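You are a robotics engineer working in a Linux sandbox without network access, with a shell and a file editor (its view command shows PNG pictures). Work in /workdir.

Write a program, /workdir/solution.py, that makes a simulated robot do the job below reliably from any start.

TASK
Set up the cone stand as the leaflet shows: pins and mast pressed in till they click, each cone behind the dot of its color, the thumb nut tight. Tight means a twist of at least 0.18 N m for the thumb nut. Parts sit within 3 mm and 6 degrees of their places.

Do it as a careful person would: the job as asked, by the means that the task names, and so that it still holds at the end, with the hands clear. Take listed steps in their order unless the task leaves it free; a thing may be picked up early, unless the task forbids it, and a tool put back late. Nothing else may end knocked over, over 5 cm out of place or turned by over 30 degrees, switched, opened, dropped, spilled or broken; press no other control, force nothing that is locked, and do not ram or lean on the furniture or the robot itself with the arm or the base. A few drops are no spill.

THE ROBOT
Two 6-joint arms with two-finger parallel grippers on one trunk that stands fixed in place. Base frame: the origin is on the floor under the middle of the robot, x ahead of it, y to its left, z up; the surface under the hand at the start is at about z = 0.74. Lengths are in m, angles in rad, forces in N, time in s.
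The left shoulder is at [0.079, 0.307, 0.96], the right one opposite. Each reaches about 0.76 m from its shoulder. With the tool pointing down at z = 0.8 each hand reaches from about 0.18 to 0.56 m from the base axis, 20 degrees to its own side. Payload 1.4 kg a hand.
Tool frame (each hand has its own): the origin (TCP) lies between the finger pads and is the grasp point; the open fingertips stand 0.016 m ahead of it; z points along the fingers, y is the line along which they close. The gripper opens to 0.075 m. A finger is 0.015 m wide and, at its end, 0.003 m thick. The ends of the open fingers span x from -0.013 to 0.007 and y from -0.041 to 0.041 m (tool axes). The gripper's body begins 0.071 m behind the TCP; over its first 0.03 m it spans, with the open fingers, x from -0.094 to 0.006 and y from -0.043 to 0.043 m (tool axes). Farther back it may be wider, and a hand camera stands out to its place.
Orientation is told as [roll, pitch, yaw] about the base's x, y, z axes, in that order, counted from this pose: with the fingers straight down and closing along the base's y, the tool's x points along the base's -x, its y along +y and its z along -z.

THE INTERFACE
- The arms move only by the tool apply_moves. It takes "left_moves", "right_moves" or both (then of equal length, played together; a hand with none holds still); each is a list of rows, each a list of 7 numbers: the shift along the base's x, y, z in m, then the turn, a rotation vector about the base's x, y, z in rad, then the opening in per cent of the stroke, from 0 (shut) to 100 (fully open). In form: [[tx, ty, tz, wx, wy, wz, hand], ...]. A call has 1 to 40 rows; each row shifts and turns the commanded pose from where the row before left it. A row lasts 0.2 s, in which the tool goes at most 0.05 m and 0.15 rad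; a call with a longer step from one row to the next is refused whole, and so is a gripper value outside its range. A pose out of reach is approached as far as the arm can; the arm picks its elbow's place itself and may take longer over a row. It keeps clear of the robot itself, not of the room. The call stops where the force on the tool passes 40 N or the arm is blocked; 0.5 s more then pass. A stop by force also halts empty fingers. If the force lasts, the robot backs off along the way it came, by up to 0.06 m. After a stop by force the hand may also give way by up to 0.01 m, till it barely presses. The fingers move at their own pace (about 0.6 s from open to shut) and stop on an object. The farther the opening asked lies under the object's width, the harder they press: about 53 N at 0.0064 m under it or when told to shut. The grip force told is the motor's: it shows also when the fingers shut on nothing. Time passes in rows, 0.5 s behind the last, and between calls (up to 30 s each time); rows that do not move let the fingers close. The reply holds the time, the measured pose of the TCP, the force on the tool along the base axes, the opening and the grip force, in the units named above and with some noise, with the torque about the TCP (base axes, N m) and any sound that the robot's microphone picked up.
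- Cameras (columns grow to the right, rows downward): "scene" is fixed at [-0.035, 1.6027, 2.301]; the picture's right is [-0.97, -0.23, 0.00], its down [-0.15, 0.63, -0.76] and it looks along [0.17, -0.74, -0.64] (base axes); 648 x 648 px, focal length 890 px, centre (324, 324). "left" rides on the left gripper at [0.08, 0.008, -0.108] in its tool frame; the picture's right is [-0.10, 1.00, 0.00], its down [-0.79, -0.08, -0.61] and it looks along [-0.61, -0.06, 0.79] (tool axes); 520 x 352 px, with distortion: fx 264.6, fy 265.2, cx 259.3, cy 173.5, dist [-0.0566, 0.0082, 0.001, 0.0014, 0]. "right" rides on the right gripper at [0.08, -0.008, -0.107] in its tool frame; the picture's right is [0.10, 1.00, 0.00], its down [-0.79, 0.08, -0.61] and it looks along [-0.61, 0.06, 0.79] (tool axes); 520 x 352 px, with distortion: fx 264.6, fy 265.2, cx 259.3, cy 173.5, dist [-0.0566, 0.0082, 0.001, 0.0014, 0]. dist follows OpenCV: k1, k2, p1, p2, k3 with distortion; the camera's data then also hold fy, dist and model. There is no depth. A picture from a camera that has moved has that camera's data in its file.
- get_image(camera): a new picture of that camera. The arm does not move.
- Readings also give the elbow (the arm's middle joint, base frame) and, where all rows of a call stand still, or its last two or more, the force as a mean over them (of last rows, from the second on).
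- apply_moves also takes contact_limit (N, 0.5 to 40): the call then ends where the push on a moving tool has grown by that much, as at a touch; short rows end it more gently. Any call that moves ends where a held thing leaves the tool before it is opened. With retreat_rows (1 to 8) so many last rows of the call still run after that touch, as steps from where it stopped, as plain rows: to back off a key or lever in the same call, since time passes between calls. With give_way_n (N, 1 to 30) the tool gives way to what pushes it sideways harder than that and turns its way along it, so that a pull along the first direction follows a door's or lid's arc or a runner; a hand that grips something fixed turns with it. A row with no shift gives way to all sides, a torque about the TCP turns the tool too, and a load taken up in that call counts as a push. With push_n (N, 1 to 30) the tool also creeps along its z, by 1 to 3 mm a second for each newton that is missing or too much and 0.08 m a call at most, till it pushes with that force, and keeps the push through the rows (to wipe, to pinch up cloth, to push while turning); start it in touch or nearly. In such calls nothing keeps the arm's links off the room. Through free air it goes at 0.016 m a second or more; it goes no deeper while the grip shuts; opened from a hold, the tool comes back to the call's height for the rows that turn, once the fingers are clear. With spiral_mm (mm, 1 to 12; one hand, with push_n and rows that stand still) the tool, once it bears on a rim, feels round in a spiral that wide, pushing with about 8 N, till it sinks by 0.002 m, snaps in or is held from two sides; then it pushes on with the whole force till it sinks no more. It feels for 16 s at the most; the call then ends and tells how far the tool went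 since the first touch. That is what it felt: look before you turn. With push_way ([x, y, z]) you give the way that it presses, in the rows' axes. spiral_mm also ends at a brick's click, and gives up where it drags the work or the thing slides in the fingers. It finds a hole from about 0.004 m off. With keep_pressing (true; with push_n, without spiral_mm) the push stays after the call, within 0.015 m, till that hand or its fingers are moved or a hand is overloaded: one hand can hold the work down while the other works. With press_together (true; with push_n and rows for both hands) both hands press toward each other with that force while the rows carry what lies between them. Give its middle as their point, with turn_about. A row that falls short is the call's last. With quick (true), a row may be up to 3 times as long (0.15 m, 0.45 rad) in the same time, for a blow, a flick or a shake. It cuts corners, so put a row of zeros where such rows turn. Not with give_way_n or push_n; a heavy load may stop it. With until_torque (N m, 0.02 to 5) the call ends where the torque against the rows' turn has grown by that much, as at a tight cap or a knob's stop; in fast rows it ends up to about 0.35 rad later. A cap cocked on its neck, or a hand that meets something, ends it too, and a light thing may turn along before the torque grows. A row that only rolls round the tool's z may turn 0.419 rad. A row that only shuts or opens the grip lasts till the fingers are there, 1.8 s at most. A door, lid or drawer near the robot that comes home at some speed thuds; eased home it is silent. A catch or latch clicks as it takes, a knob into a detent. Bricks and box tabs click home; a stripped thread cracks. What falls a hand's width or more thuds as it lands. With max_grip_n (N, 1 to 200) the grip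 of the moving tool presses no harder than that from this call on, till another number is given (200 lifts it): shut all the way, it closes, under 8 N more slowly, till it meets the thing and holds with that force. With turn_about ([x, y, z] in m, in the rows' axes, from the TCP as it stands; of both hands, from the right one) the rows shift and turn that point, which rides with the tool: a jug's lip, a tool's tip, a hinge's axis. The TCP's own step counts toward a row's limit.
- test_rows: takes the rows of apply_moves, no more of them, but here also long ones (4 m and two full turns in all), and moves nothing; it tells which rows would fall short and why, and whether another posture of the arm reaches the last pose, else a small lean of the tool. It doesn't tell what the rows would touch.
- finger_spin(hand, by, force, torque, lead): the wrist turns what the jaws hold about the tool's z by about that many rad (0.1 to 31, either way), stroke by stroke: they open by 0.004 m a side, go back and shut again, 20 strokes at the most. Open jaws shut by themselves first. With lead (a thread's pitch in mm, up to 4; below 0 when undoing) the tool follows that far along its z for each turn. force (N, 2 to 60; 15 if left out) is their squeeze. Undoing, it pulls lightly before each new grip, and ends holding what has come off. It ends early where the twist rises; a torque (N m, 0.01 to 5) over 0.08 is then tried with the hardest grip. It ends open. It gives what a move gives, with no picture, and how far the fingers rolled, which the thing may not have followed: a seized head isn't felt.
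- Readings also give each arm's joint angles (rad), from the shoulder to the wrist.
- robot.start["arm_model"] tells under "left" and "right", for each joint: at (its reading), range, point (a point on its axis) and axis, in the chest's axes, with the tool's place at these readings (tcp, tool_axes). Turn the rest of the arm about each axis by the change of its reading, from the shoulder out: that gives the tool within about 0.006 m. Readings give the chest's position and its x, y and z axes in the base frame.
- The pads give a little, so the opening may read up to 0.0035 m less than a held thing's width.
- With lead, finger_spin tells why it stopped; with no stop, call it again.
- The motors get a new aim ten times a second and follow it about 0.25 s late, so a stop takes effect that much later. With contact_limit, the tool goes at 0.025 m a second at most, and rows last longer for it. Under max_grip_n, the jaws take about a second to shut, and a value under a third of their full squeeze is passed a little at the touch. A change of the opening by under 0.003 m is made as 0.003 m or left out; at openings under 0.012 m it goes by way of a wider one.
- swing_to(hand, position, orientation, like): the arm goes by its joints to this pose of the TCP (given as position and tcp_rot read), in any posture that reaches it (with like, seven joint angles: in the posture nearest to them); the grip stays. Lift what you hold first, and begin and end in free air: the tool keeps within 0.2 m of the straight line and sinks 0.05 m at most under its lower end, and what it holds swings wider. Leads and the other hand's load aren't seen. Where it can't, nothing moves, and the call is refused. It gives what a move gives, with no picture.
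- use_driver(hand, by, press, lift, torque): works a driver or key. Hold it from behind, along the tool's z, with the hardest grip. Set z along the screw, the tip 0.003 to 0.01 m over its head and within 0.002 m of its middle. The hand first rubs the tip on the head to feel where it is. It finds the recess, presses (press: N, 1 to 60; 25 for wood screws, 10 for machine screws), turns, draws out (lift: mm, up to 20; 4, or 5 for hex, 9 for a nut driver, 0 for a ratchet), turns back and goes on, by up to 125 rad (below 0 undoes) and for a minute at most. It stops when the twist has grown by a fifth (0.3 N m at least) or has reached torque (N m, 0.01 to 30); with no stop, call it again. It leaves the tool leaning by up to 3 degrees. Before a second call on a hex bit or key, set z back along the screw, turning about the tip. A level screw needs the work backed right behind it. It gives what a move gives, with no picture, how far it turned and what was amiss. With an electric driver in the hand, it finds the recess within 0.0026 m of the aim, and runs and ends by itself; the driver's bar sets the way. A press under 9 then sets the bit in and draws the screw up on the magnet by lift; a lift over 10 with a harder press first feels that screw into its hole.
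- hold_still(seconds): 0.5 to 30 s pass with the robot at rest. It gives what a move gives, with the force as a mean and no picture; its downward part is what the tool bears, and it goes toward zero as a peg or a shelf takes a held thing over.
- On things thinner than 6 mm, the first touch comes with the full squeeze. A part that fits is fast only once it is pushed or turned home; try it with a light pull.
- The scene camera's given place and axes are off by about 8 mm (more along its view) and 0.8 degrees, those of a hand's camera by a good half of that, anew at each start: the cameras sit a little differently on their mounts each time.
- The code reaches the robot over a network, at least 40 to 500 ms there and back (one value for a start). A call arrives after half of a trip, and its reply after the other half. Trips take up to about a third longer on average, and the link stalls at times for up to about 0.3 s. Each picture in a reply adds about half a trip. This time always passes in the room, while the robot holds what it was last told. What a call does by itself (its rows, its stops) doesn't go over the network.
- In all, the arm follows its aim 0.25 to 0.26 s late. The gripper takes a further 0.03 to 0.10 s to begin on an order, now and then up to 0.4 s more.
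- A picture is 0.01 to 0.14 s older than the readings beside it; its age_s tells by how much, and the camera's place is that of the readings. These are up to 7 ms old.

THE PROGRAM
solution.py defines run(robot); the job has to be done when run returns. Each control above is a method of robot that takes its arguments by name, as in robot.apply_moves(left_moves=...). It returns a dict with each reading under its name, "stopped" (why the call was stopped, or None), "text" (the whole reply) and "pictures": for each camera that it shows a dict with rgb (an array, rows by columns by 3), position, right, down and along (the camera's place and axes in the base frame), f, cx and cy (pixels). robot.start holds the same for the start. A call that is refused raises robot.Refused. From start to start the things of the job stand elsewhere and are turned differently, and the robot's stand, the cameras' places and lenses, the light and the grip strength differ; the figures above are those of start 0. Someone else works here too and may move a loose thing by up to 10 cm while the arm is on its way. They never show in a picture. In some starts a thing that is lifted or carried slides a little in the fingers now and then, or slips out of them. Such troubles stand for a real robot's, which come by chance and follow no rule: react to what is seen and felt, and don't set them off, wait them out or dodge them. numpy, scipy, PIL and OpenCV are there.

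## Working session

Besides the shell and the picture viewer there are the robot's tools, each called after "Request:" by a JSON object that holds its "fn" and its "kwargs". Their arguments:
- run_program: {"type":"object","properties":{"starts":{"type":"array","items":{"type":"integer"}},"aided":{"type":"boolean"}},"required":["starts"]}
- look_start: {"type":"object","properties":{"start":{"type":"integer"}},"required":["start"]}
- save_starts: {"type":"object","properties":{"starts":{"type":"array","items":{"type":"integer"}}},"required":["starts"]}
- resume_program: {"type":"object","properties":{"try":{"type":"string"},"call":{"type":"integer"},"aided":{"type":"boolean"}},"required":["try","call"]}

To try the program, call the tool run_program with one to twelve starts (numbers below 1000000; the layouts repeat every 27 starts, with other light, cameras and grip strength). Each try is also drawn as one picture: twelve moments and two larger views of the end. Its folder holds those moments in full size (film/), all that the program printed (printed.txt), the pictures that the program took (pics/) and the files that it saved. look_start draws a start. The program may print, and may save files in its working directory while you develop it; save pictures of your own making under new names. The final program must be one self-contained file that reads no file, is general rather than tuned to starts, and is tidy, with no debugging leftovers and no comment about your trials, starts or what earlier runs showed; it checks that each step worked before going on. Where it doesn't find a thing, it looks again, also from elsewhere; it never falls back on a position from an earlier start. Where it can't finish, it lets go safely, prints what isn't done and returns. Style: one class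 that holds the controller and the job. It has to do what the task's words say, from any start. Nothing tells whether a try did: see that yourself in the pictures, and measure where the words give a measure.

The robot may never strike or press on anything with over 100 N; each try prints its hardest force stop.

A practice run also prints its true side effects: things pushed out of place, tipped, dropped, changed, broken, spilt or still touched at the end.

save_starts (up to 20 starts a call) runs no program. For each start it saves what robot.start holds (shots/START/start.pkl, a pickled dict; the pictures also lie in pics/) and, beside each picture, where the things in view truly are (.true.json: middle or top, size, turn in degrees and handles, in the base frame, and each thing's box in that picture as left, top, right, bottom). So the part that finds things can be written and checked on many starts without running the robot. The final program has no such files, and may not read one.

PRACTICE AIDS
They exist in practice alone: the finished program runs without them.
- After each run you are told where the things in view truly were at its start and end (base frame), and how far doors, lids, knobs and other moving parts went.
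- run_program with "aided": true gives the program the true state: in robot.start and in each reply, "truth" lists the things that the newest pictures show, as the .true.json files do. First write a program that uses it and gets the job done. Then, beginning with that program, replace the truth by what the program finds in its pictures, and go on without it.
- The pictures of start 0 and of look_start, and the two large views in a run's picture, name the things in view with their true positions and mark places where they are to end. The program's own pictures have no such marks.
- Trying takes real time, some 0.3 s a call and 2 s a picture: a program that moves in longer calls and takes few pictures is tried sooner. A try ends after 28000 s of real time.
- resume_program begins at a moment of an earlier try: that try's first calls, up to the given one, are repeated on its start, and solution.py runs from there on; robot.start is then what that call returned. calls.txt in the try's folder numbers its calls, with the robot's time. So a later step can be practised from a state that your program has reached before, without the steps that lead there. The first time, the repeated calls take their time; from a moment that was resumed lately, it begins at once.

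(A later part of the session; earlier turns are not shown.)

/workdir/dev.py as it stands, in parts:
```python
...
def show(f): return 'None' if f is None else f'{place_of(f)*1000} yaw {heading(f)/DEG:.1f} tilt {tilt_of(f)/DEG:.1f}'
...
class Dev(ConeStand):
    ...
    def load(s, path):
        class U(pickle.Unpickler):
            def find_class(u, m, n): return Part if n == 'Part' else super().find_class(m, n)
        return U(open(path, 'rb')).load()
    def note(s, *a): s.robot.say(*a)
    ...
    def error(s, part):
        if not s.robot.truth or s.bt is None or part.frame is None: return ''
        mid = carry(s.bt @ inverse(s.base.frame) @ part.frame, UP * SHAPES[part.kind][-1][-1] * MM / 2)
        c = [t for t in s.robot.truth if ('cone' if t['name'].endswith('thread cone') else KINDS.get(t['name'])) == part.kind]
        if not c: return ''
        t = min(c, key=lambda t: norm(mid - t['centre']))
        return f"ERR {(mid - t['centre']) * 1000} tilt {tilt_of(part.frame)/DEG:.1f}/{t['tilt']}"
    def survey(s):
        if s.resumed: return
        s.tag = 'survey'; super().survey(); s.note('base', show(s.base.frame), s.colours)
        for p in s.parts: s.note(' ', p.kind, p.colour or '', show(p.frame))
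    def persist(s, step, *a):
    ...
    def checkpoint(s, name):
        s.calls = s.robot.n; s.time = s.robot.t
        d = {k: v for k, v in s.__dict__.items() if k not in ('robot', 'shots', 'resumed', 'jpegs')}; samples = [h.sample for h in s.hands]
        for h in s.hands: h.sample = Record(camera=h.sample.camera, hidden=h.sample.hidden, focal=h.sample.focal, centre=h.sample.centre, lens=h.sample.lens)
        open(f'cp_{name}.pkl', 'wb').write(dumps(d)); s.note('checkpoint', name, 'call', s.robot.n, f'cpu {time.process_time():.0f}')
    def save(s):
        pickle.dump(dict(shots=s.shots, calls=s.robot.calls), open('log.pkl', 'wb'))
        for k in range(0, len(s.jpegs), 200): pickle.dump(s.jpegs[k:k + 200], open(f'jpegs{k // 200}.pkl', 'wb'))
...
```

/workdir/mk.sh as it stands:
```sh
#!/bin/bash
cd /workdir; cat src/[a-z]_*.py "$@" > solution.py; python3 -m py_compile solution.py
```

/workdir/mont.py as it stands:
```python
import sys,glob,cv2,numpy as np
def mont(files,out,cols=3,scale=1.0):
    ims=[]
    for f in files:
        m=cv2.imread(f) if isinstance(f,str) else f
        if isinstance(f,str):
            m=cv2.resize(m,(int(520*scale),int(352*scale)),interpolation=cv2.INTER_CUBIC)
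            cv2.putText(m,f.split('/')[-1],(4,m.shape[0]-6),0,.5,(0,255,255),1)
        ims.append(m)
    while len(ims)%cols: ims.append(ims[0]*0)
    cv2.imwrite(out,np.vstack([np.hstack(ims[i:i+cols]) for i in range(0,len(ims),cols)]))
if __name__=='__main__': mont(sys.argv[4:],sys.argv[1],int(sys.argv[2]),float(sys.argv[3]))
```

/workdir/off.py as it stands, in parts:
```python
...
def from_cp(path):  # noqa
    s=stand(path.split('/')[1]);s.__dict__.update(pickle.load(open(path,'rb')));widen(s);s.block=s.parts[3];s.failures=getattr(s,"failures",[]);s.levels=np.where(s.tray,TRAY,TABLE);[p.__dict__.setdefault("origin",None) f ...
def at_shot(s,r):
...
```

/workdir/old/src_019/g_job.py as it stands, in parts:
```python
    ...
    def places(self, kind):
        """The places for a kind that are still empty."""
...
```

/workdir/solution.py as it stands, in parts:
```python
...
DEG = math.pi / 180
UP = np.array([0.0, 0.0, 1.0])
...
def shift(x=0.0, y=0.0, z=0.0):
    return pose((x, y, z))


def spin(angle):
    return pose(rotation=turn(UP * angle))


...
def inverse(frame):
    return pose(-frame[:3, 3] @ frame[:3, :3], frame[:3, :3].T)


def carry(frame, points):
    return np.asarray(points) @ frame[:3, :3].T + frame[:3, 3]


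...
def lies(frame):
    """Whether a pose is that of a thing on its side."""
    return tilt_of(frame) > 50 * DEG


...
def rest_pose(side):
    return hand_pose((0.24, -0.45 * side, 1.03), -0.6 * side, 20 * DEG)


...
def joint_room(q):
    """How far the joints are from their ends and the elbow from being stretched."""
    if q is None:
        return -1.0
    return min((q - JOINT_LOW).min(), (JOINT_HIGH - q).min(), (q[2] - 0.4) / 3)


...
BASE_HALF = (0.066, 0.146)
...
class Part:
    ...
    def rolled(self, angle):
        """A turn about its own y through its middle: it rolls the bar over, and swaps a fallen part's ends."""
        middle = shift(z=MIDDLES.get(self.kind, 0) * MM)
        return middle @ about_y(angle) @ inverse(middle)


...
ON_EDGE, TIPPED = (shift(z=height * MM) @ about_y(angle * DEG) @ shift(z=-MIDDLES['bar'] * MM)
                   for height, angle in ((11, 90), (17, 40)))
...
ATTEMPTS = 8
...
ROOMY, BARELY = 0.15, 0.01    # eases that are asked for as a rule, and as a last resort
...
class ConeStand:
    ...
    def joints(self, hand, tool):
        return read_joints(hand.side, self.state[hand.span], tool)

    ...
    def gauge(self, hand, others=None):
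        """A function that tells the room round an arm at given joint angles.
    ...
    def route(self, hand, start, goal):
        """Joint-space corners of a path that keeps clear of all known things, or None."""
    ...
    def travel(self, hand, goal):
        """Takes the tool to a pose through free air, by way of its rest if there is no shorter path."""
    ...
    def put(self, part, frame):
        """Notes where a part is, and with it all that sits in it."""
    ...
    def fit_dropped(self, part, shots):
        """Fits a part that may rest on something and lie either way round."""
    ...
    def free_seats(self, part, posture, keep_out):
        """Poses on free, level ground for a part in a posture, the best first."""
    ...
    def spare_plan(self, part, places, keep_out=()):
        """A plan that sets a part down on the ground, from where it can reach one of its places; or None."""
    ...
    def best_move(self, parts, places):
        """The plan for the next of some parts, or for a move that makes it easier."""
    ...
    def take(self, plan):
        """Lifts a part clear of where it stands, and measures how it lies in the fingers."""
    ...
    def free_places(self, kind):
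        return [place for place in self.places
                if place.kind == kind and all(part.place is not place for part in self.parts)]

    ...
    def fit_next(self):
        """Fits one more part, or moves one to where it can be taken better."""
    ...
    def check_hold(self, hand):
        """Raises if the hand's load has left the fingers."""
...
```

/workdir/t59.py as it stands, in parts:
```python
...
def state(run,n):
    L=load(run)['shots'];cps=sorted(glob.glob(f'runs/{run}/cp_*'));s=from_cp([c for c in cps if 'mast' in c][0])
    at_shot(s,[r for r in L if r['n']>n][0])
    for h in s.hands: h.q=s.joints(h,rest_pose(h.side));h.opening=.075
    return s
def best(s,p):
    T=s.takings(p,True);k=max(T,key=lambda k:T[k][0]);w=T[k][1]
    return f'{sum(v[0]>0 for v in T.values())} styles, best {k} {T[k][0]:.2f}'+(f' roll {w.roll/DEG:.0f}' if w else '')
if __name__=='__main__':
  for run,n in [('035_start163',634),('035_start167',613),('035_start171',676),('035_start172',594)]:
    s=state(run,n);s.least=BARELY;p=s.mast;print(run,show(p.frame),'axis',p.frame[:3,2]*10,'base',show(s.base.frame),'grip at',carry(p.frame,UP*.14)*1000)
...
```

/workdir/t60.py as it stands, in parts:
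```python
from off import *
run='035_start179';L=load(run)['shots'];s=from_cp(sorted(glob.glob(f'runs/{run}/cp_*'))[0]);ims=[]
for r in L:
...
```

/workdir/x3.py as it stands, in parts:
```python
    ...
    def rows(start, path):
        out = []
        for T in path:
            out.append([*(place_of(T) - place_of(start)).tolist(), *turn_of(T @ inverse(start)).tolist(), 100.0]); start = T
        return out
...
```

```bash
cd /workdir && cat > x10.py <<'EOF'

# recovery experiment: a pin, the mast, the bar and a cone are let go and then recovered one by one
LIMIT = 3000; MAX_TROUBLES = 30; ATTEMPTS = 4
class Dropper(Dev):
    only = None
    def apply(s, hand, rows, aims, **o):
        part = hand.load
        if part and s.pending.get(part.kind, 0) and sys._getframe(3).f_code.co_name == 'travel' and sys._getframe(4).f_code.co_name == 'deliver':
            s.pending[part.kind] -= 1
            k = int(min(len(rows), s.rng.integers(2, 9))); s.note('DROP', part.kind, k, len(rows))
            super().apply(hand, rows[:k - 1] + [rows[k - 1][:6] + [100.0]], aims[:k + 1], **o)
            super().apply(hand, [[0.0] * 7] * 3, [hand.aim]); return 'dropped'
        return super().apply(hand, rows, aims, **o)
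    def deliver(s, part, place):
        if part is s.bar and s.pending.get('bar'):
            hand, room = part.hand, s.gauge(part.hand)
            for yaw in (0, 90, 180, 270, 45, 135, 225, 315):
                for seat in s.free_seats(part, spin(yaw * DEG) @ ON_EDGE, ())[:5]:
                    tool = shift(z=0.04) @ seat @ part.rolled(-12 * DEG) @ inverse(part.grip); q = s.joints(hand, tool)
                    if joint_room(q) > 0.05 and room(q) > 0.008 and s.route(hand, hand.q, q) is not None:
                        s.pending['bar'] = 0; s.travel(hand, tool); s.note('DROP bar on edge')
                        super().apply(hand, [[0.0] * 6 + [100.0]] * 4, [hand.aim]); super().apply(hand, [[0.0] * 7] * 3, [hand.aim]); s.check_hold(hand)
        super().deliver(part, place)
    def find_lost(s):
        lost = s.lost(); super().find_lost()
        if s.places:
            for p in lost: s.note('FOUND', p.kind, show(p.frame), p.parent and p.parent.kind, s.error(p))
    def inspect(s, part):
        s.note('INSPECT', part.kind, show(part.frame), s.error(part)); s.checkpoint(f'i{s.robot.n:04d}_{part.kind}')
        ok = super().inspect(part); s.note('  inspected', ok, show(part.frame), s.error(part)); return ok
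    def unfitted(s): return super().unfitted() if s.only is None else [p for p in [s.only] if not p.done]
    def bring_base_near(s):
        if s.only.kind != 'pin': super().bring_base_near()
def run(robot):
    s = Dropper(robot); s.rng = np.random.default_rng(int(robot.start['pictures']['left']['rgb'][::50, ::50].sum())); s.pending = {}
    try:
        s.survey()
        for kind in ('pin', 'mast', 'bar', 'cone'):
            parts = [p for p in s.parts if p.kind == kind and p.frame is not None]; part = s.only = parts[s.rng.integers(len(parts))]; s.pending = {kind: 1}; s.note('TEST', kind)
            def step():
                s.find_lost()
                if not s.pending[kind] and (kind == 'cone' or kind == 'bar' and not s.mast.done) and not part.hand and not lies(part.frame): part.done = 'upright'; return
                if kind == 'cone' and not s.pending[kind]: part.done = 'seen'; return
                if kind == 'bar' and not s.mast.done and s.pending[kind]:
                    plan = s.spare_plan(part, []); s.take(plan); s.deliver(part, plan.place); return
                s.fit_next()
            try:
                for _ in range(5):
                    if not part.done: s.persist(step)
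            except RuntimeError as e: s.note('GAVE UP', e)
            s.note('RESULT', kind, part.done, s.error(part)); print('RESULT', kind, part.done, s.error(part))
            if not part.done or part.done == 'upright':
                part.done = False
                try: s.persist(s.let_go)
                except RuntimeError: break
                if part.frame is None: s.parts.remove(part)
    except Stop: pass
    except Exception as e: print('CRASH', repr(e)); s.note('CRASH', traceback.format_exc())
    finally: s.save()
EOF
./mk.sh dev.py x10.py && python3 -c "import ast;ast.parse(open('solution.py').read())"
cat > t61.py <<'EOF'
from t59 import *
for run,n in [('035_start163',634),('035_start167',613),('035_start171',676),('035_start172',594)]:
    s=state(run,n);s.least=BARELY;p=s.mast;t=time.time();print(run,show(p.frame),best(s,p),f'behind {carry(inverse(s.base.frame), p.middle)[0] - BASE_HALF[0]:.3f}')
    pl=s.best_move([p],s.free_places('mast'));print('  plan',pl.ease,pl.place and pl.place.parent and pl.place.parent.kind,time.time()-t)
run='035_start179';L=load(run)['shots'];s=from_cp(sorted(glob.glob(f'runs/{run}/cp_*'))[0]);s.bar.moves=1
for h in s.hands: h.q=s.joints(h,rest_pose(h.side));h.opening=.075
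s.bar.frame=s.bar.frame@ON_EDGE;t=time.time();pl=s.spare_plan(s.bar,[]);print(pl and (pl.ease,show(pl.place.seat),pl.way),time.time()-t)
s.put(s.mast,None);s.mast.parent=s.base;s.mast.seat=s.places[0].seat;s.put(s.base,s.base.frame);pl=s.best_move([s.bar],s.free_places('bar'));print(pl and (pl.ease,show(pl.place.seat),pl.way),time.time()-t)
# fit_dropped on real shots
sh=[at_shot(s,r) for r in L if r['n'] in (88,91,93)]
print(show(s.bar.frame) if s.bar.frame is not None else None)
if s.bar.frame is not None:
    t=time.time();s.note=print;f=s.fit_dropped(s.bar,sh);print(show(f.frame),f.shares,time.time()-t)
EOF
python3 t61.py
```

```text
035_start163 [548.1  88.1 752.6] yaw 154.7 tilt 92.4 15 styles, best ('right', -65, 0) 0.86 roll 0 behind 0.103
  plan 0.23469886702386156 base 2.120901584625244
035_start167 [503.5 119.6 742.4] yaw 178.2 tilt 88.5 0 styles, best ('left', 56, 0) 0.00 behind 0.016
  plan 0.0 base 1.0514187812805176
035_start171 [495.8 -76.2 746.2] yaw -4.0 tilt 90.6 3 styles, best ('right', 135, 0) 0.16 roll -9 behind 0.028
  plan 0.062330303853451244 None 1.5278394222259521
035_start172 [513.1  27.4 740.1] yaw 2.2 tilt 86.2 15 styles, best ('left', 75, 0) 0.84 roll 0 behind 0.034
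  plan 0.26791674157572554 base 2.6948840618133545
(np.float64(0.7991847251325621), '[ 370.9 -136.   750.9] yaw 0.0 tilt 40.0', namespace(azimuth=1.5707963267948966, lean=0.08726646259971647, follow=1, roll=0.0, past=0.0)) 0.7831158638000488
(np.float64(0.7991847251325621), '[ 370.9 -136.   750.9] yaw 0.0 tilt 40.0', namespace(azimuth=1.5707963267948966, lean=0.08726646259971647, follow=1, roll=0.0, past=0.0)) 1.6436264514923096
None
```

Request:
{"fn": "run_program", "kwargs": {"starts": [216,217,219,221,223,225,228,230,233,236], "aided": true}}

```text
start 216: the program ran to its end; ended at 1027 s after 500 calls; force stops 0; side effects: none; picture: runs/037_start216/film.png
truly, at the start (base frame, m): cone stand base middle [0.456, -0.08, 0.762], turned -90.0 degrees; cone holder middle [0.365, 0.287, 0.763], turned -61.0 degrees; yellow thread cone middle [0.487, -0.445, 0.791], turned -176.0 degrees; cone holder middle [0.308, -0.07, 0.755], turned 138.0 degrees; green thread cone middle [0.391, -0.284, 0.791], turned -74.0 degrees; cone holder middle [0.366, 0.202, 0.763], turned 81.0 degrees; red thread cone middle [0.401, -0.452, 0.791], turned -87.0 degrees; cone holder middle [0.272, 0.222, 0.762], turned 167.0 degrees; blue thread cone middle [0.483, -0.317, 0.791], turned 115.0 degrees; thread guide bar middle [0.304, -0.442, 0.756], turned 95.0 degrees; spool pin middle [0.426, 0.324, 0.793], turned -86.0 degrees; spool pin middle [0.43, 0.264, 0.793], turned -86.0 degrees; spool pin middle [0.434, 0.204, 0.793], turned -86.0 degrees; spool pin middle [0.438, 0.145, 0.793], turned -86.0 degrees; square mast middle [0.509, 0.27, 0.843], turned -86.0 degrees; thumb nut middle [0.511, 0.17, 0.755], turned -86.0 degrees
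truly, at the end (base frame, m): cone stand base middle [0.39, -0.084, 0.762], turned -90.0 degrees; cone holder middle [0.365, 0.287, 0.763], turned -61.0 degrees; yellow thread cone middle [0.487, -0.445, 0.791], turned -176.0 degrees; cone holder middle [0.27, -0.003, 0.755], turned 140.0 degrees; green thread cone middle [0.384, -0.282, 0.791], turned -72.0 degrees; cone holder middle [0.362, 0.204, 0.763], turned 76.0 degrees; red thread cone middle [0.401, -0.452, 0.791], turned -87.0 degrees; cone holder middle [0.271, 0.222, 0.762], turned 170.0 degrees; blue thread cone middle [0.47, -0.311, 0.772], turned 61.0 degrees; thread guide bar middle [0.433, -0.084, 0.931], turned -90.0 degrees; spool pin middle [0.426, 0.324, 0.793], turned -86.0 degrees; spool pin middle [0.415, 0.188, 0.768], turned 41.0 degrees; spool pin middle [0.434, 0.205, 0.793], turned -86.0 degrees; spool pin middle [0.438, 0.145, 0.793], turned -86.0 degrees; square mast middle [0.433, -0.084, 0.856], turned -180.0 degrees; thumb nut middle [0.485, 0.161, 0.755], turned -62.0 degrees
Trouble: the pin has left the fingers.
Trouble: the pin is not found.
Trouble: the pin is not found.
Trouble: the pin is not found.
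RESULT pin False 
Trouble: the mast has left the fingers.
RESULT mast True ERR [0. 0. 0.] tilt 0.0/0
Trouble: the bar has left the fingers.
RESULT bar True ERR [0. 0. 0.] tilt 0.0/0
Trouble: the cone has left the fingers.
RESULT cone seen ERR [-1.7 -0.4  1.7] tilt 95.8/96

start 217: the program ran to its end; ended at 586 s after 272 calls; force stops 0; side effects: none; picture: runs/037_start217/film.png
truly, at the start (base frame, m): cone stand base middle [0.493, -0.142, 0.762], turned -87.0 degrees; cone holder middle [0.348, 0.267, 0.763], turned 160.0 degrees; yellow thread cone middle [0.57, -0.498, 0.791], turned 94.0 degrees; cone holder middle [0.628, 0.099, 0.759], turned -57.0 degrees; green thread cone middle [0.464, -0.377, 0.791], turned -89.0 degrees; cone holder middle [0.447, 0.268, 0.763], turned -83.0 degrees; red thread cone middle [0.455, -0.512, 0.791], turned -89.0 degrees; cone holder middle [0.358, 0.037, 0.761], turned -32.0 degrees; blue thread cone middle [0.546, -0.377, 0.791], turned -3.0 degrees; thread guide bar middle [0.37, -0.453, 0.756], turned -89.0 degrees; spool pin middle [0.499, 0.268, 0.793], turned -92.0 degrees; spool pin middle [0.497, 0.208, 0.793], turned -92.0 degrees; spool pin middle [0.494, 0.148, 0.793], turned -92.0 degrees; spool pin middle [0.492, 0.088, 0.793], turned -92.0 degrees; square mast middle [0.577, 0.205, 0.843], turned -92.0 degrees; thumb nut middle [0.568, 0.105, 0.755], turned -92.0 degrees
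truly, at the end (base frame, m): cone stand base middle [0.404, -0.143, 0.762], turned -87.0 degrees; cone holder middle [0.348, 0.266, 0.763], turned 160.0 degrees; yellow thread cone middle [0.499, -0.472, 0.791], turned 95.0 degrees; cone holder middle [0.628, 0.099, 0.759], turned -57.0 degrees; green thread cone middle [0.464, -0.377, 0.791], turned -89.0 degrees; cone holder middle [0.447, 0.268, 0.763], turned -83.0 degrees; red thread cone middle [0.455, -0.512, 0.791], turned -89.0 degrees; cone holder middle [0.358, 0.037, 0.761], turned -32.0 degrees; blue thread cone middle [0.546, -0.377, 0.791], turned -3.0 degrees; thread guide bar middle [0.366, -0.47, 0.756], turned -90.0 degrees; spool pin middle [0.572, 0.24, 0.754], turned 116.0 degrees; spool pin middle [0.497, 0.208, 0.793], turned -92.0 degrees; spool pin middle [0.494, 0.148, 0.793], turned -92.0 degrees; spool pin middle [0.492, 0.088, 0.793], turned -92.0 degrees; square mast middle [0.597, -0.019, 0.75], turned 32.0 degrees; thumb nut middle [0.568, 0.105, 0.755], turned -92.0 degrees
Trouble: the pin has left the fingers.
Trouble: there is no way to take the pin.
Trouble: there is no way to take the pin.
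Trouble: there is no way to take the pin.
RESULT pin False ERR [ 3.9  0.4 -1.9] tilt 89.8/90
Trouble: the mast has left the fingers.
Trouble: there is no way to take the mast.
Trouble: there is no way to take the mast.
Trouble: there is no way to take the mast.
RESULT mast False ERR [  6.7   3.1 -12.8] tilt 93.2/93
Trouble: the bar has left the fingers.
RESULT bar upright ERR [ 1.2 -1.   0.7] tilt 0.4/0
Trouble: the cone has left the fingers.
RESULT cone upright ERR [-4.1  0.8  4. ] tilt 1.8/0

start 219: the program ran to its end; ended at 599 s after 267 calls; force stops 0; side effects: none; picture: runs/037_start219/film.png
truly, at the start (base frame, m): cone stand base middle [0.406, -0.08, 0.762], turned -90.0 degrees; cone holder middle [0.299, 0.412, 0.76], turned 101.0 degrees; yellow thread cone middle [0.44, -0.485, 0.791], turned 39.0 degrees; cone holder middle [0.378, 0.391, 0.761], turned -92.0 degrees; green thread cone middle [0.372, -0.339, 0.791], turned -20.0 degrees; cone holder middle [0.26, 0.312, 0.763], turned -64.0 degrees; red thread cone middle [0.35, -0.456, 0.791], turned -90.0 degrees; cone holder middle [0.242, -0.029, 0.755], turned -20.0 degrees; blue thread cone middle [0.461, -0.333, 0.791], turned -23.0 degrees; thread guide bar middle [0.328, -0.249, 0.752], turned -180.0 degrees; spool pin middle [0.41, 0.333, 0.793], turned -99.0 degrees; spool pin middle [0.401, 0.273, 0.793], turned -99.0 degrees; spool pin middle [0.392, 0.214, 0.793], turned -99.0 degrees; spool pin middle [0.383, 0.155, 0.793], turned -99.0 degrees; square mast middle [0.48, 0.261, 0.843], turned -99.0 degrees; thumb nut middle [0.474, 0.145, 0.755], turned 129.0 degrees
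truly, at the end (base frame, m): cone stand base middle [0.393, -0.082, 0.762], turned -88.0 degrees; cone holder middle [0.299, 0.412, 0.76], turned 101.0 degrees; yellow thread cone middle [0.44, -0.485, 0.791], turned 39.0 degrees; green thread cone middle [0.372, -0.339, 0.791], turned -20.0 degrees; cone holder middle [0.26, 0.312, 0.763], turned -64.0 degrees; red thread cone middle [0.347, -0.454, 0.791], turned -90.0 degrees; cone holder middle [0.242, -0.029, 0.755], turned -20.0 degrees; blue thread cone middle [0.461, -0.333, 0.791], turned -23.0 degrees; thread guide bar middle [0.229, -0.626, 0.752], turned 89.0 degrees; spool pin middle [0.428, 0.274, 0.754], turned -8.0 degrees; spool pin middle [0.401, 0.273, 0.793], turned -99.0 degrees; spool pin middle [0.392, 0.214, 0.793], turned -99.0 degrees; spool pin middle [0.383, 0.155, 0.793], turned -99.0 degrees; square mast middle [0.504, 0.015, 0.75], turned -79.0 degrees; thumb nut middle [0.474, 0.145, 0.755], turned 129.0 degrees; cone stand thread parts board middle [0.365, -0.396, 0.744], turned -90.0 degrees
Trouble: the pin has left the fingers.
Trouble: there is no way to take the pin.
Trouble: there is no way to take the pin.
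Trouble: there is no way to take the pin.
RESULT pin False ERR [ 1.  -1.4 -1.7] tilt 89.8/90
Trouble: the mast has left the fingers.
Trouble: there is no way to take the mast.
Trouble: there is no way to take the mast.
Trouble: there is no way to take the mast.
RESULT mast False ERR [  0.5  11.  -10.3] tilt 87.0/93
Trouble: the bar has left the fingers.
RESULT bar upright ERR [-4.8  0.9  4. ] tilt 1.6/2
Trouble: the cone has left the fingers.
RESULT cone upright ERR [-2.8  0.2 -0.4] tilt 0.6/0

start 221: the program ran to its end; ended at 1019 s after 448 calls; force stops 0; side effects: none; picture: runs/037_start221/film.png
truly, at the start (base frame, m): cone stand base middle [0.417, -0.027, 0.762], turned -93.0 degrees; cone holder middle [0.285, 0.28, 0.763], turned 42.0 degrees; yellow thread cone middle [0.436, -0.424, 0.791], turned -92.0 degrees; cone holder middle [0.277, 0.204, 0.763], turned -177.0 degrees; green thread cone middle [0.35, -0.277, 0.791], turned -92.0 degrees; cone holder middle [0.218, 0.396, 0.76], turned -2.0 degrees; red thread cone middle [0.336, -0.411, 0.791], turned -92.0 degrees; cone holder middle [0.63, 0.249, 0.755], turned -13.0 degrees; blue thread cone middle [0.462, -0.247, 0.791], turned -156.0 degrees; thread guide bar middle [0.238, -0.242, 0.756], turned -91.0 degrees; spool pin middle [0.386, 0.375, 0.793], turned -90.0 degrees; spool pin middle [0.386, 0.315, 0.793], turned -90.0 degrees; spool pin middle [0.386, 0.255, 0.793], turned -90.0 degrees; spool pin middle [0.386, 0.195, 0.793], turned -90.0 degrees; square mast middle [0.466, 0.315, 0.843], turned -90.0 degrees; thumb nut middle [0.451, 0.202, 0.755], turned 149.0 degrees
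truly, at the end (base frame, m): cone stand base middle [0.417, -0.027, 0.762], turned -93.0 degrees; cone holder middle [0.285, 0.28, 0.763], turned 42.0 degrees; yellow thread cone middle [0.436, -0.424, 0.791], turned -92.0 degrees; cone holder middle [0.277, 0.204, 0.763], turned -177.0 degrees; green thread cone middle [0.35, -0.277, 0.791], turned -92.0 degrees; cone holder middle [0.218, 0.396, 0.76], turned -2.0 degrees; red thread cone middle [0.336, -0.411, 0.791], turned -92.0 degrees; cone holder middle [0.63, 0.249, 0.755], turned -13.0 degrees; blue thread cone middle [0.367, -0.184, 0.78], turned 121.0 degrees; thread guide bar middle [0.459, -0.029, 0.931], turned -94.0 degrees; spool pin middle [0.386, 0.375, 0.793], turned -90.0 degrees; spool pin middle [0.441, 0.191, 0.754], turned -4.0 degrees; square mast middle [0.46, -0.029, 0.856], turned 177.0 degrees; thumb nut middle [0.462, 0.202, 0.755], turned 157.0 degrees; cone stand thread parts board middle [0.353, -0.352, 0.744], turned -92.0 degrees; cone stand pin parts board middle [0.366, 0.285, 0.759], turned -90.0 degrees
Trouble: the pin has left the fingers.
Trouble: the pin is not found.
Trouble: the pin is not found.
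Trouble: the pin is not found.
RESULT pin False 
Trouble: the mast has left the fingers.
RESULT mast True ERR [-0.1 -0.3  0. ] tilt 0.0/0
Trouble: the bar has left the fingers.
RESULT bar True ERR [ 0.9 -0.3  0. ] tilt 0.0/0
Trouble: the cone has left the fingers.
RESULT cone seen ERR [ 0.5 -2.1 -1.1] tilt 67.9/67

start 223: the program ran to its end; ended at 746 s after 424 calls; force stops 0; side effects: none; picture: runs/037_start223/film.png
truly, at the start (base frame, m): cone stand base middle [0.456, -0.13, 0.762], turned -90.0 degrees; cone holder middle [0.325, 0.361, 0.755], turned -109.0 degrees; yellow thread cone middle [0.482, -0.488, 0.791], turned -174.0 degrees; cone holder middle [0.481, 0.42, 0.755], turned 42.0 degrees; green thread cone middle [0.421, -0.363, 0.791], turned -95.0 degrees; cone holder middle [0.303, -0.203, 0.755], turned -109.0 degrees; red thread cone middle [0.4, -0.497, 0.791], turned -95.0 degrees; cone holder middle [0.293, 0.061, 0.763], turned 45.0 degrees; blue thread cone middle [0.514, -0.339, 0.791], turned -38.0 degrees; thread guide bar middle [0.309, -0.442, 0.756], turned 83.0 degrees; spool pin middle [0.436, 0.275, 0.793], turned -90.0 degrees; spool pin middle [0.436, 0.215, 0.793], turned -90.0 degrees; spool pin middle [0.436, 0.155, 0.793], turned -90.0 degrees; spool pin middle [0.436, 0.095, 0.793], turned -90.0 degrees; square mast middle [0.516, 0.215, 0.843], turned -90.0 degrees; thumb nut middle [0.501, 0.124, 0.755], turned -172.0 degrees
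truly, at the end (base frame, m): cone stand base middle [0.362, -0.136, 0.762], turned -88.0 degrees; cone holder middle [0.325, 0.361, 0.755], turned -109.0 degrees; yellow thread cone middle [0.482, -0.488, 0.791], turned -174.0 degrees; cone holder middle [0.481, 0.42, 0.755], turned 42.0 degrees; green thread cone middle [0.421, -0.363, 0.791], turned -95.0 degrees; cone holder middle [0.351, 0.14, 0.763], turned -94.0 degrees; red thread cone middle [0.389, -0.48, 0.791], turned -98.0 degrees; cone holder middle [0.294, 0.064, 0.763], turned 44.0 degrees; blue thread cone middle [0.515, -0.339, 0.791], turned -38.0 degrees; thread guide bar middle [0.309, -0.735, 0.748], turned 136.0 degrees; spool pin middle [0.343, -0.028, 0.79], turned -104.0 degrees; spool pin middle [0.438, 0.217, 0.793], turned -90.0 degrees; spool pin middle [0.437, 0.157, 0.793], turned -90.0 degrees; spool pin middle [0.437, 0.097, 0.793], turned -90.0 degrees; square mast middle [0.405, -0.135, 0.856], turned -178.0 degrees; thumb nut middle [0.502, 0.125, 0.755], turned -172.0 degrees
Trouble: the pin has left the fingers.
Trouble: there is no room to take the pin that way.
RESULT pin True ERR [-0. -0.  0.] tilt 0.0/1
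Trouble: the left arm was stopped (dropped).
RESULT mast True ERR [-0.   0.5  0. ] tilt 0.0/0
Trouble: the bar has left the fingers.
Trouble: the right arm was stopped (stopped in row 4 (right hand): the held thing left the tool; the commanded pose is now the measured one).
Trouble: the cone has left the fingers.
Trouble: there is no way to take the bar.
Trouble: there is no way to take the bar.
Trouble: there is no way to take the bar.
Trouble: there is no way to take the bar.
RESULT bar False ERR [-42.1  38.8   4.2] tilt 179.1/0
Trouble: the cone has left the fingers.
RESULT cone upright ERR [1.7 0.2 0.6] tilt 0.3/0

start 225: the program ran to its end; ended at 1287 s after 661 calls; force stops 0; side effects: none; picture: runs/037_start225/film.png
truly, at the start (base frame, m): cone stand base middle [0.436, -0.027, 0.762], turned -96.0 degrees; cone holder middle [0.313, 0.496, 0.755], turned 125.0 degrees; yellow thread cone middle [0.529, -0.418, 0.791], turned -71.0 degrees; cone holder middle [0.286, 0.293, 0.763], turned -169.0 degrees; green thread cone middle [0.414, -0.252, 0.791], turned -105.0 degrees; cone holder middle [0.287, 0.088, 0.755], turned -126.0 degrees; red thread cone middle [0.419, -0.404, 0.791], turned -85.0 degrees; cone holder middle [0.686, 0.304, 0.755], turned 139.0 degrees; blue thread cone middle [0.513, -0.285, 0.791], turned -85.0 degrees; thread guide bar middle [0.323, -0.437, 0.756], turned 86.0 degrees; spool pin middle [0.436, 0.375, 0.793], turned -90.0 degrees; spool pin middle [0.436, 0.315, 0.793], turned -90.0 degrees; spool pin middle [0.436, 0.255, 0.793], turned -90.0 degrees; spool pin middle [0.436, 0.195, 0.793], turned -90.0 degrees; square mast middle [0.516, 0.315, 0.843], turned -90.0 degrees; thumb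 nut middle [0.524, 0.213, 0.755], turned -26.0 degrees
truly, at the end (base frame, m): cone stand base middle [0.408, -0.024, 0.762], turned -96.0 degrees; cone holder middle [0.313, 0.496, 0.755], turned 125.0 degrees; yellow thread cone middle [0.529, -0.418, 0.791], turned -71.0 degrees; cone holder middle [0.286, 0.293, 0.763], turned -169.0 degrees; green thread cone middle [0.366, -0.258, 0.791], turned -105.0 degrees; cone holder middle [0.287, 0.088, 0.755], turned -126.0 degrees; red thread cone middle [0.419, -0.404, 0.791], turned -85.0 degrees; cone holder middle [0.686, 0.304, 0.755], turned 139.0 degrees; blue thread cone middle [0.513, -0.285, 0.791], turned -85.0 degrees; thread guide bar middle [0.451, -0.029, 0.931], turned -96.0 degrees; spool pin middle [0.436, 0.375, 0.793], turned -90.0 degrees; spool pin middle [0.436, 0.315, 0.793], turned -90.0 degrees; spool pin middle [0.404, 0.085, 0.79], turned 105.0 degrees; spool pin middle [0.436, 0.195, 0.793], turned -90.0 degrees; square mast middle [0.451, -0.029, 0.856], turned -96.0 degrees; thumb nut middle [0.521, 0.207, 0.755], turned -36.0 degrees
Trouble: the pin has left the fingers.
Trouble: the pin is not where it was.
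Trouble: the pin is not where it was.
RESULT pin True ERR [0.4 0.1 0. ] tilt 0.0/2
Trouble: the mast has left the fingers.
Trouble: there is no room to take the mast that way.
RESULT mast True ERR [-0.2  0.5  0. ] tilt 0.0/0
RESULT bar True ERR [-0.2  0.5  0. ] tilt 0.0/0
Trouble: the cone has left the fingers.
RESULT cone upright ERR [ 1.  -0.7  0.2] tilt 0.4/0

start 228: the program ran to its end; ended at 1064 s after 505 calls; force stops 0; side effects: none; picture: runs/037_start228/film.png
truly, at the start (base frame, m): cone stand base middle [0.496, 0.02, 0.762], turned -86.0 degrees; cone holder middle [0.518, 0.553, 0.755], turned -132.0 degrees; yellow thread cone middle [0.561, -0.362, 0.791], turned -89.0 degrees; cone holder middle [0.353, 0.477, 0.76], turned 46.0 degrees; green thread cone middle [0.469, -0.218, 0.791], turned -89.0 degrees; cone holder middle [0.35, 0.08, 0.755], turned -163.0 degrees; red thread cone middle [0.461, -0.354, 0.791], turned -89.0 degrees; cone holder middle [0.592, 0.429, 0.763], turned 11.0 degrees; blue thread cone middle [0.575, -0.222, 0.791], turned -92.0 degrees; thread guide bar middle [0.306, -0.376, 0.748], turned -91.0 degrees; spool pin middle [0.495, 0.416, 0.793], turned -89.0 degrees; spool pin middle [0.496, 0.356, 0.793], turned -89.0 degrees; spool pin middle [0.496, 0.296, 0.793], turned -89.0 degrees; spool pin middle [0.497, 0.236, 0.793], turned -89.0 degrees; square mast middle [0.576, 0.357, 0.843], turned -89.0 degrees; thumb nut middle [0.572, 0.257, 0.755], turned -89.0 degrees
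truly, at the end (base frame, m): cone stand base middle [0.466, 0.021, 0.762], turned -87.0 degrees; cone holder middle [0.518, 0.553, 0.755], turned -132.0 degrees; yellow thread cone middle [0.561, -0.362, 0.791], turned -89.0 degrees; green thread cone middle [0.417, 0.243, 0.791], turned -40.0 degrees; cone holder middle [0.316, 0.104, 0.755], turned -162.0 degrees; red thread cone middle [0.461, -0.354, 0.791], turned -89.0 degrees; cone holder middle [0.63, 0.446, 0.76], turned -5.0 degrees; blue thread cone middle [0.542, -0.184, 0.791], turned -86.0 degrees; thread guide bar middle [0.365, -0.102, 0.753], turned 94.0 degrees; spool pin middle [0.538, 0.407, 0.763], turned -139.0 degrees; spool pin middle [0.496, 0.356, 0.793], turned -89.0 degrees; spool pin middle [0.497, 0.296, 0.793], turned -90.0 degrees; spool pin middle [0.497, 0.236, 0.793], turned -90.0 degrees; square mast middle [0.509, 0.024, 0.856], turned -87.0 degrees; thumb nut middle [0.572, 0.258, 0.755], turned -89.0 degrees; cone stand pin parts board middle [0.476, 0.326, 0.759], turned -89.0 degrees
Trouble: the pin has left the fingers.
Trouble: the pin is not found.
Trouble: there is no way to take the pin.
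Trouble: there is no way to take the pin.
RESULT pin False ERR [ 6.4  0.3 -3.5] tilt 110.4/104
Trouble: the mast has left the fingers.
RESULT mast True ERR [-0.1 -0.7  0. ] tilt 0.0/0
Trouble: the bar has left the fingers.
Trouble: the bar has left the fingers.
RESULT bar False ERR [ 0.3 -0.6  0.3] tilt 177.5/177
Trouble: the cone has left the fingers.
RESULT cone upright ERR [-1.9 -3.7  0.1] tilt 0.4/0

start 230: the program ran to its end; ended at 19 s after 15 calls; force stops 0; side effects: none; picture: runs/037_start230/film.png
truly, at the start (base frame, m): cone stand base middle [0.557, -0.089, 0.762], turned -87.0 degrees; cone holder middle [0.435, 0.278, 0.763], turned -113.0 degrees; yellow thread cone middle [0.622, -0.458, 0.791], turned 79.0 degrees; cone holder middle [0.411, 0.058, 0.755], turned 44.0 degrees; green thread cone middle [0.526, -0.326, 0.791], turned -89.0 degrees; cone holder middle [0.491, 0.462, 0.755], turned 84.0 degrees; red thread cone middle [0.52, -0.461, 0.791], turned -89.0 degrees; cone holder middle [0.392, -0.111, 0.755], turned -146.0 degrees; blue thread cone middle [0.62, -0.301, 0.791], turned 125.0 degrees; thread guide bar middle [0.379, -0.337, 0.753], turned -76.0 degrees; spool pin middle [0.536, 0.325, 0.793], turned -90.0 degrees; spool pin middle [0.536, 0.265, 0.793], turned -90.0 degrees; spool pin middle [0.536, 0.205, 0.793], turned -90.0 degrees; spool pin middle [0.536, 0.145, 0.793], turned -90.0 degrees; square mast middle [0.616, 0.265, 0.843], turned -90.0 degrees; thumb nut middle [0.595, 0.17, 0.755], turned -30.0 degrees
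truly, at the end (base frame, m): cone stand base middle [0.557, -0.089, 0.762], turned -87.0 degrees; cone holder middle [0.435, 0.278, 0.763], turned -113.0 degrees; yellow thread cone middle [0.622, -0.458, 0.791], turned 79.0 degrees; cone holder middle [0.411, 0.058, 0.755], turned 44.0 degrees; green thread cone middle [0.526, -0.326, 0.791], turned -89.0 degrees; cone holder middle [0.491, 0.462, 0.755], turned 84.0 degrees; red thread cone middle [0.52, -0.461, 0.791], turned -89.0 degrees; cone holder middle [0.392, -0.111, 0.755], turned -146.0 degrees; blue thread cone middle [0.62, -0.301, 0.791], turned 125.0 degrees; thread guide bar middle [0.379, -0.337, 0.753], turned -76.0 degrees; spool pin middle [0.536, 0.325, 0.793], turned -90.0 degrees; spool pin middle [0.536, 0.265, 0.793], turned -90.0 degrees; spool pin middle [0.536, 0.205, 0.793], turned -90.0 degrees; spool pin middle [0.536, 0.145, 0.793], turned -90.0 degrees; square mast middle [0.616, 0.265, 0.843], turned -90.0 degrees; thumb nut middle [0.595, 0.17, 0.755], turned -30.0 degrees
CRASH RuntimeError('the left camera does not find the base')

start 233: the program ran to its end; ended at 1079 s after 556 calls; force stops 0; side effects: none; picture: runs/037_start233/film.png
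truly, at the start (base frame, m): cone stand base middle [0.488, -0.086, 0.762], turned -93.0 degrees; cone holder middle [0.348, 0.031, 0.755], turned 130.0 degrees; yellow thread cone middle [0.533, -0.433, 0.791], turned -61.0 degrees; cone holder middle [0.306, 0.195, 0.755], turned 64.0 degrees; green thread cone middle [0.442, -0.298, 0.791], turned 48.0 degrees; cone holder middle [0.416, 0.256, 0.763], turned 76.0 degrees; red thread cone middle [0.439, -0.454, 0.791], turned -90.0 degrees; cone holder middle [0.541, 0.389, 0.76], turned -175.0 degrees; blue thread cone middle [0.537, -0.32, 0.791], turned -79.0 degrees; thread guide bar middle [0.339, -0.229, 0.754], turned 82.0 degrees; spool pin middle [0.505, 0.327, 0.793], turned -91.0 degrees; spool pin middle [0.504, 0.267, 0.793], turned -91.0 degrees; spool pin middle [0.502, 0.207, 0.793], turned -91.0 degrees; spool pin middle [0.501, 0.147, 0.793], turned -91.0 degrees; square mast middle [0.584, 0.266, 0.843], turned -91.0 degrees; thumb nut middle [0.577, 0.166, 0.755], turned -91.0 degrees
truly, at the end (base frame, m): cone stand base middle [0.394, -0.09, 0.762], turned -94.0 degrees; cone holder middle [0.387, 0.153, 0.763], turned 145.0 degrees; yellow thread cone middle [0.533, -0.433, 0.791], turned -61.0 degrees; cone holder middle [0.306, 0.195, 0.755], turned 64.0 degrees; green thread cone middle [0.442, -0.298, 0.791], turned 48.0 degrees; cone holder middle [0.417, 0.256, 0.763], turned 76.0 degrees; red thread cone middle [0.341, -0.412, 0.791], turned -90.0 degrees; cone holder middle [0.541, 0.389, 0.76], turned -175.0 degrees; blue thread cone middle [0.537, -0.32, 0.791], turned -79.0 degrees; thread guide bar middle [0.437, -0.094, 0.931], turned 86.0 degrees; spool pin middle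 [0.505, 0.327, 0.793], turned -91.0 degrees; spool pin middle [0.504, 0.267, 0.793], turned -91.0 degrees; spool pin middle [0.386, 0.019, 0.79], turned 159.0 degrees; spool pin middle [0.502, 0.147, 0.793], turned -91.0 degrees; square mast middle [0.437, -0.093, 0.856], turned 86.0 degrees; thumb nut middle [0.316, 0.114, 0.747], turned -62.0 degrees
Trouble: the pin has left the fingers.
Trouble: there is no room to take the pin that way.
Trouble: the pin is not where it was.
Trouble: the pin is not where it was.
RESULT pin True ERR [-0.3 -0.3  0. ] tilt 0.0/0
Trouble: the mast has left the fingers.
RESULT mast True ERR [-0.1  0.   0. ] tilt 0.0/0
Trouble: the bar has left the fingers.
RESULT bar True ERR [-0.1  1.   0. ] tilt 0.0/0
Trouble: the cone has left the fingers.
RESULT cone upright ERR [ 0.3 -0.1 -0.1] tilt 0.6/0

start 236: the program ran to its end; ended at 1085 s after 521 calls; force stops 0; side effects: none; picture: runs/037_start236/film.png
truly, at the start (base frame, m): cone stand base middle [0.56, -0.027, 0.762], turned -90.0 degrees; cone holder middle [0.358, 0.296, 0.759], turned -176.0 degrees; yellow thread cone middle [0.615, -0.42, 0.791], turned -94.0 degrees; cone holder middle [0.43, 0.487, 0.755], turned -83.0 degrees; cone holder middle [0.461, 0.18, 0.763], turned 37.0 degrees; red thread cone middle [0.516, -0.403, 0.791], turned -94.0 degrees; cone holder middle [0.38, 0.009, 0.755], turned -8.0 degrees; blue thread cone middle [0.626, -0.27, 0.791], turned -140.0 degrees; thread guide bar middle [0.448, -0.394, 0.756], turned 86.0 degrees; spool pin middle [0.536, 0.375, 0.793], turned -90.0 degrees; spool pin middle [0.536, 0.315, 0.793], turned -90.0 degrees; spool pin middle [0.536, 0.255, 0.793], turned -90.0 degrees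; spool pin middle [0.536, 0.195, 0.793], turned -90.0 degrees; square mast middle [0.616, 0.315, 0.843], turned -90.0 degrees; thumb nut middle [0.602, 0.195, 0.755], turned 42.0 degrees; cone stand pin parts board middle [0.516, 0.285, 0.759], turned -90.0 degrees
truly, at the end (base frame, m): cone stand base middle [0.422, -0.033, 0.762], turned -91.0 degrees; cone holder middle [0.358, 0.296, 0.759], turned -176.0 degrees; yellow thread cone middle [0.615, -0.42, 0.791], turned -94.0 degrees; cone holder middle [0.376, 0.474, 0.755], turned -84.0 degrees; green thread cone middle [0.574, -0.124, 0.764], turned 97.0 degrees; cone holder middle [0.461, 0.18, 0.763], turned 37.0 degrees; red thread cone middle [0.516, -0.403, 0.791], turned -94.0 degrees; cone holder middle [0.448, 0.283, 0.763], turned 40.0 degrees; blue thread cone middle [0.626, -0.27, 0.791], turned -140.0 degrees; thread guide bar middle [0.353, -0.529, 0.748], turned -90.0 degrees; spool pin middle [0.536, 0.375, 0.793], turned -90.0 degrees; spool pin middle [0.536, 0.315, 0.793], turned -90.0 degrees; spool pin middle [0.596, 0.128, 0.746], turned -89.0 degrees; spool pin middle [0.536, 0.195, 0.793], turned -90.0 degrees; square mast middle [0.589, 0.144, 0.763], turned 62.0 degrees; thumb nut middle [0.601, 0.182, 0.755], turned 44.0 degrees
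Trouble: the pin has left the fingers.
Trouble: there is no way to take the pin.
Trouble: there is no way to take the pin.
Trouble: there is no way to take the pin.
RESULT pin False ERR [-13.5  -2.   13.3] tilt 90.3/90
Trouble: the mast has left the fingers.
Trouble: the mast is not found.
Trouble: the mast is not found.
Trouble: the nut does not show ahead of the fingers.
Trouble: the nut is not where it was.
Trouble: there is no room to take the nut that way.
Trouble: the nut is not where it was.
RESULT mast False ERR [-62.5 277.9 -17.8] tilt 89.6/102
Trouble: the bar has left the fingers.
RESULT bar upright ERR [-0.7 -1.1  1.6] tilt 0.5/0
Trouble: the cone has left the fingers.
RESULT cone seen ERR [ 1.1 -0.   0.1] tilt 96.7/96
```

```bash
cd /workdir; cat runs/037_start230/log.txt | cut -c1-250 | head -30; ls runs/037_start230 runs/037_start230/pics; cat pm.py; cat shots.py
```

```text
[15 t19] CRASH Traceback (most recent call last):
  File "solution.py", line 2745, in run
    s.survey()
    ~~~~~~~~^^
  File "solution.py", line 2639, in survey
    s.tag = 'survey'; super().survey(); s.note('base', show(s.base.frame), s.colours)
                      ~~~~~~~~~~~~~~^^
  File "solution.py", line 1508, in survey
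    self.seek_base(hand)
    ~~~~~~~~~~~~~~^^^^^^
  File "solution.py", line 1485, in seek_base
    raise RuntimeError(f'the {hand.name} camera does not find the base')
RuntimeError: the left camera does not find the base

runs/037_start230:
calls.txt
film
film.png
jpegs0.pkl
log.pkl
log.txt
pics
printed.txt
solution.py

runs/037_start230/pics:
000_left.json
000_left.png
000_right.json
000_right.png
000_scene.json
000_scene.png
006_left.json
006_left.png
008_left.json
008_left.png
010_left.json
010_left.png
013_left.json
013_left.png
015_left.json
015_left.png
018_left.json
018_left.png
import sys,glob,cv2,numpy as np
# pm.py RUN first last cols scale [x0 y0 x1 y1]
run,a,b,cols,sc=sys.argv[1],int(sys.argv[2]),int(sys.argv[3]),int(sys.argv[4]),float(sys.argv[5])
crop=list(map(int,sys.argv[6:10]))
fs=sorted((int(f.split('/')[-1].split('_')[0]),f) for f in glob.glob(f'runs/{run}/pics/*.png') if 'scene' not in f)
fs=fs[a:] if a<0 else [x for x in fs if a<=x[0]<=b]
ims=[]
for n,f in fs:
    im=cv2.imread(f)
    if crop: im=im[crop[1]:crop[3],crop[0]:crop[2]]
    im=cv2.resize(im,None,fx=sc,fy=sc,interpolation=cv2.INTER_CUBIC);cv2.putText(im,f.split('/')[-1][:-4],(4,16),0,0.55,(0,255,255),2);ims.append(im)
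while len(ims)%cols: ims.append(ims[0]*0)
cv2.imwrite(sys.argv[10] if len(sys.argv)>10 else 'v/a.png',np.vstack([np.hstack(ims[k:k+cols]) for k in range(0,len(ims),cols)]));print([n for n,f in fs])
import sys,pickle,cv2,numpy as np
from mont import mont
class Lazy(dict):
    def __missing__(s,k):
        if k!='rgb': raise KeyError(k)
        return (cv2.imread(s['path']) if s['path'] else cv2.imdecode(s['jpg'],1))[...,::-1].copy()
def load(run): 
    L=pickle.load(open(f'runs/{run}/log.pkl','rb'))
    for s in L['shots']:
        if 'png' in s: s['rgb']=cv2.imdecode(s['png'],1)
    import glob,os
    fs=sorted([f for f in glob.glob(f'runs/{run}/pics/*.png') if not os.path.basename(f).startswith('000')],key=lambda f:int(os.path.basename(f).split('_')[0]))
    fs+=[None]*len(L['shots'])
    J=sum([pickle.load(open(f,'rb')) for f in sorted(glob.glob(f'runs/{run}/jpegs*.pkl'))],[])+[None]*len(fs)
    L['shots']=[Lazy(s,run=run,path=f,jpg=j) for s,f,j in zip(L['shots'],fs,J)]
    return L
if __name__=='__main__':
    L=load(sys.argv[1])['shots'];sel=eval('np.r_['+sys.argv[2]+']') if len(sys.argv)>2 else range(len(L))
    cols=int(sys.argv[3]) if len(sys.argv)>3 else 3;sc=float(sys.argv[4]) if len(sys.argv)>4 else 1
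    crop=eval(sys.argv[5]) if len(sys.argv)>5 else None
    ims=[]
    for i in sel:
        if i>=len(L): break
        s=L[i];m=s['rgb'][...,::-1]
        if crop: m=m[crop[1]:crop[3],crop[0]:crop[2]]
        m=cv2.resize(m,None,fx=sc,fy=sc,interpolation=cv2.INTER_CUBIC);cv2.putText(m,f"{i} c{s['n']} {s['hand'][0]} {s['tag']}",(4,m.shape[0]-6),0,.5,(0,255,255),1);ims.append(m)
    mont(ims,'v/a.png',cols);print(len(L))
```

```bash
cd /workdir && python3 pm.py 037_start230 1 20 3 1.0
```

```text
[6, 8, 10, 13, 15, 18]
```

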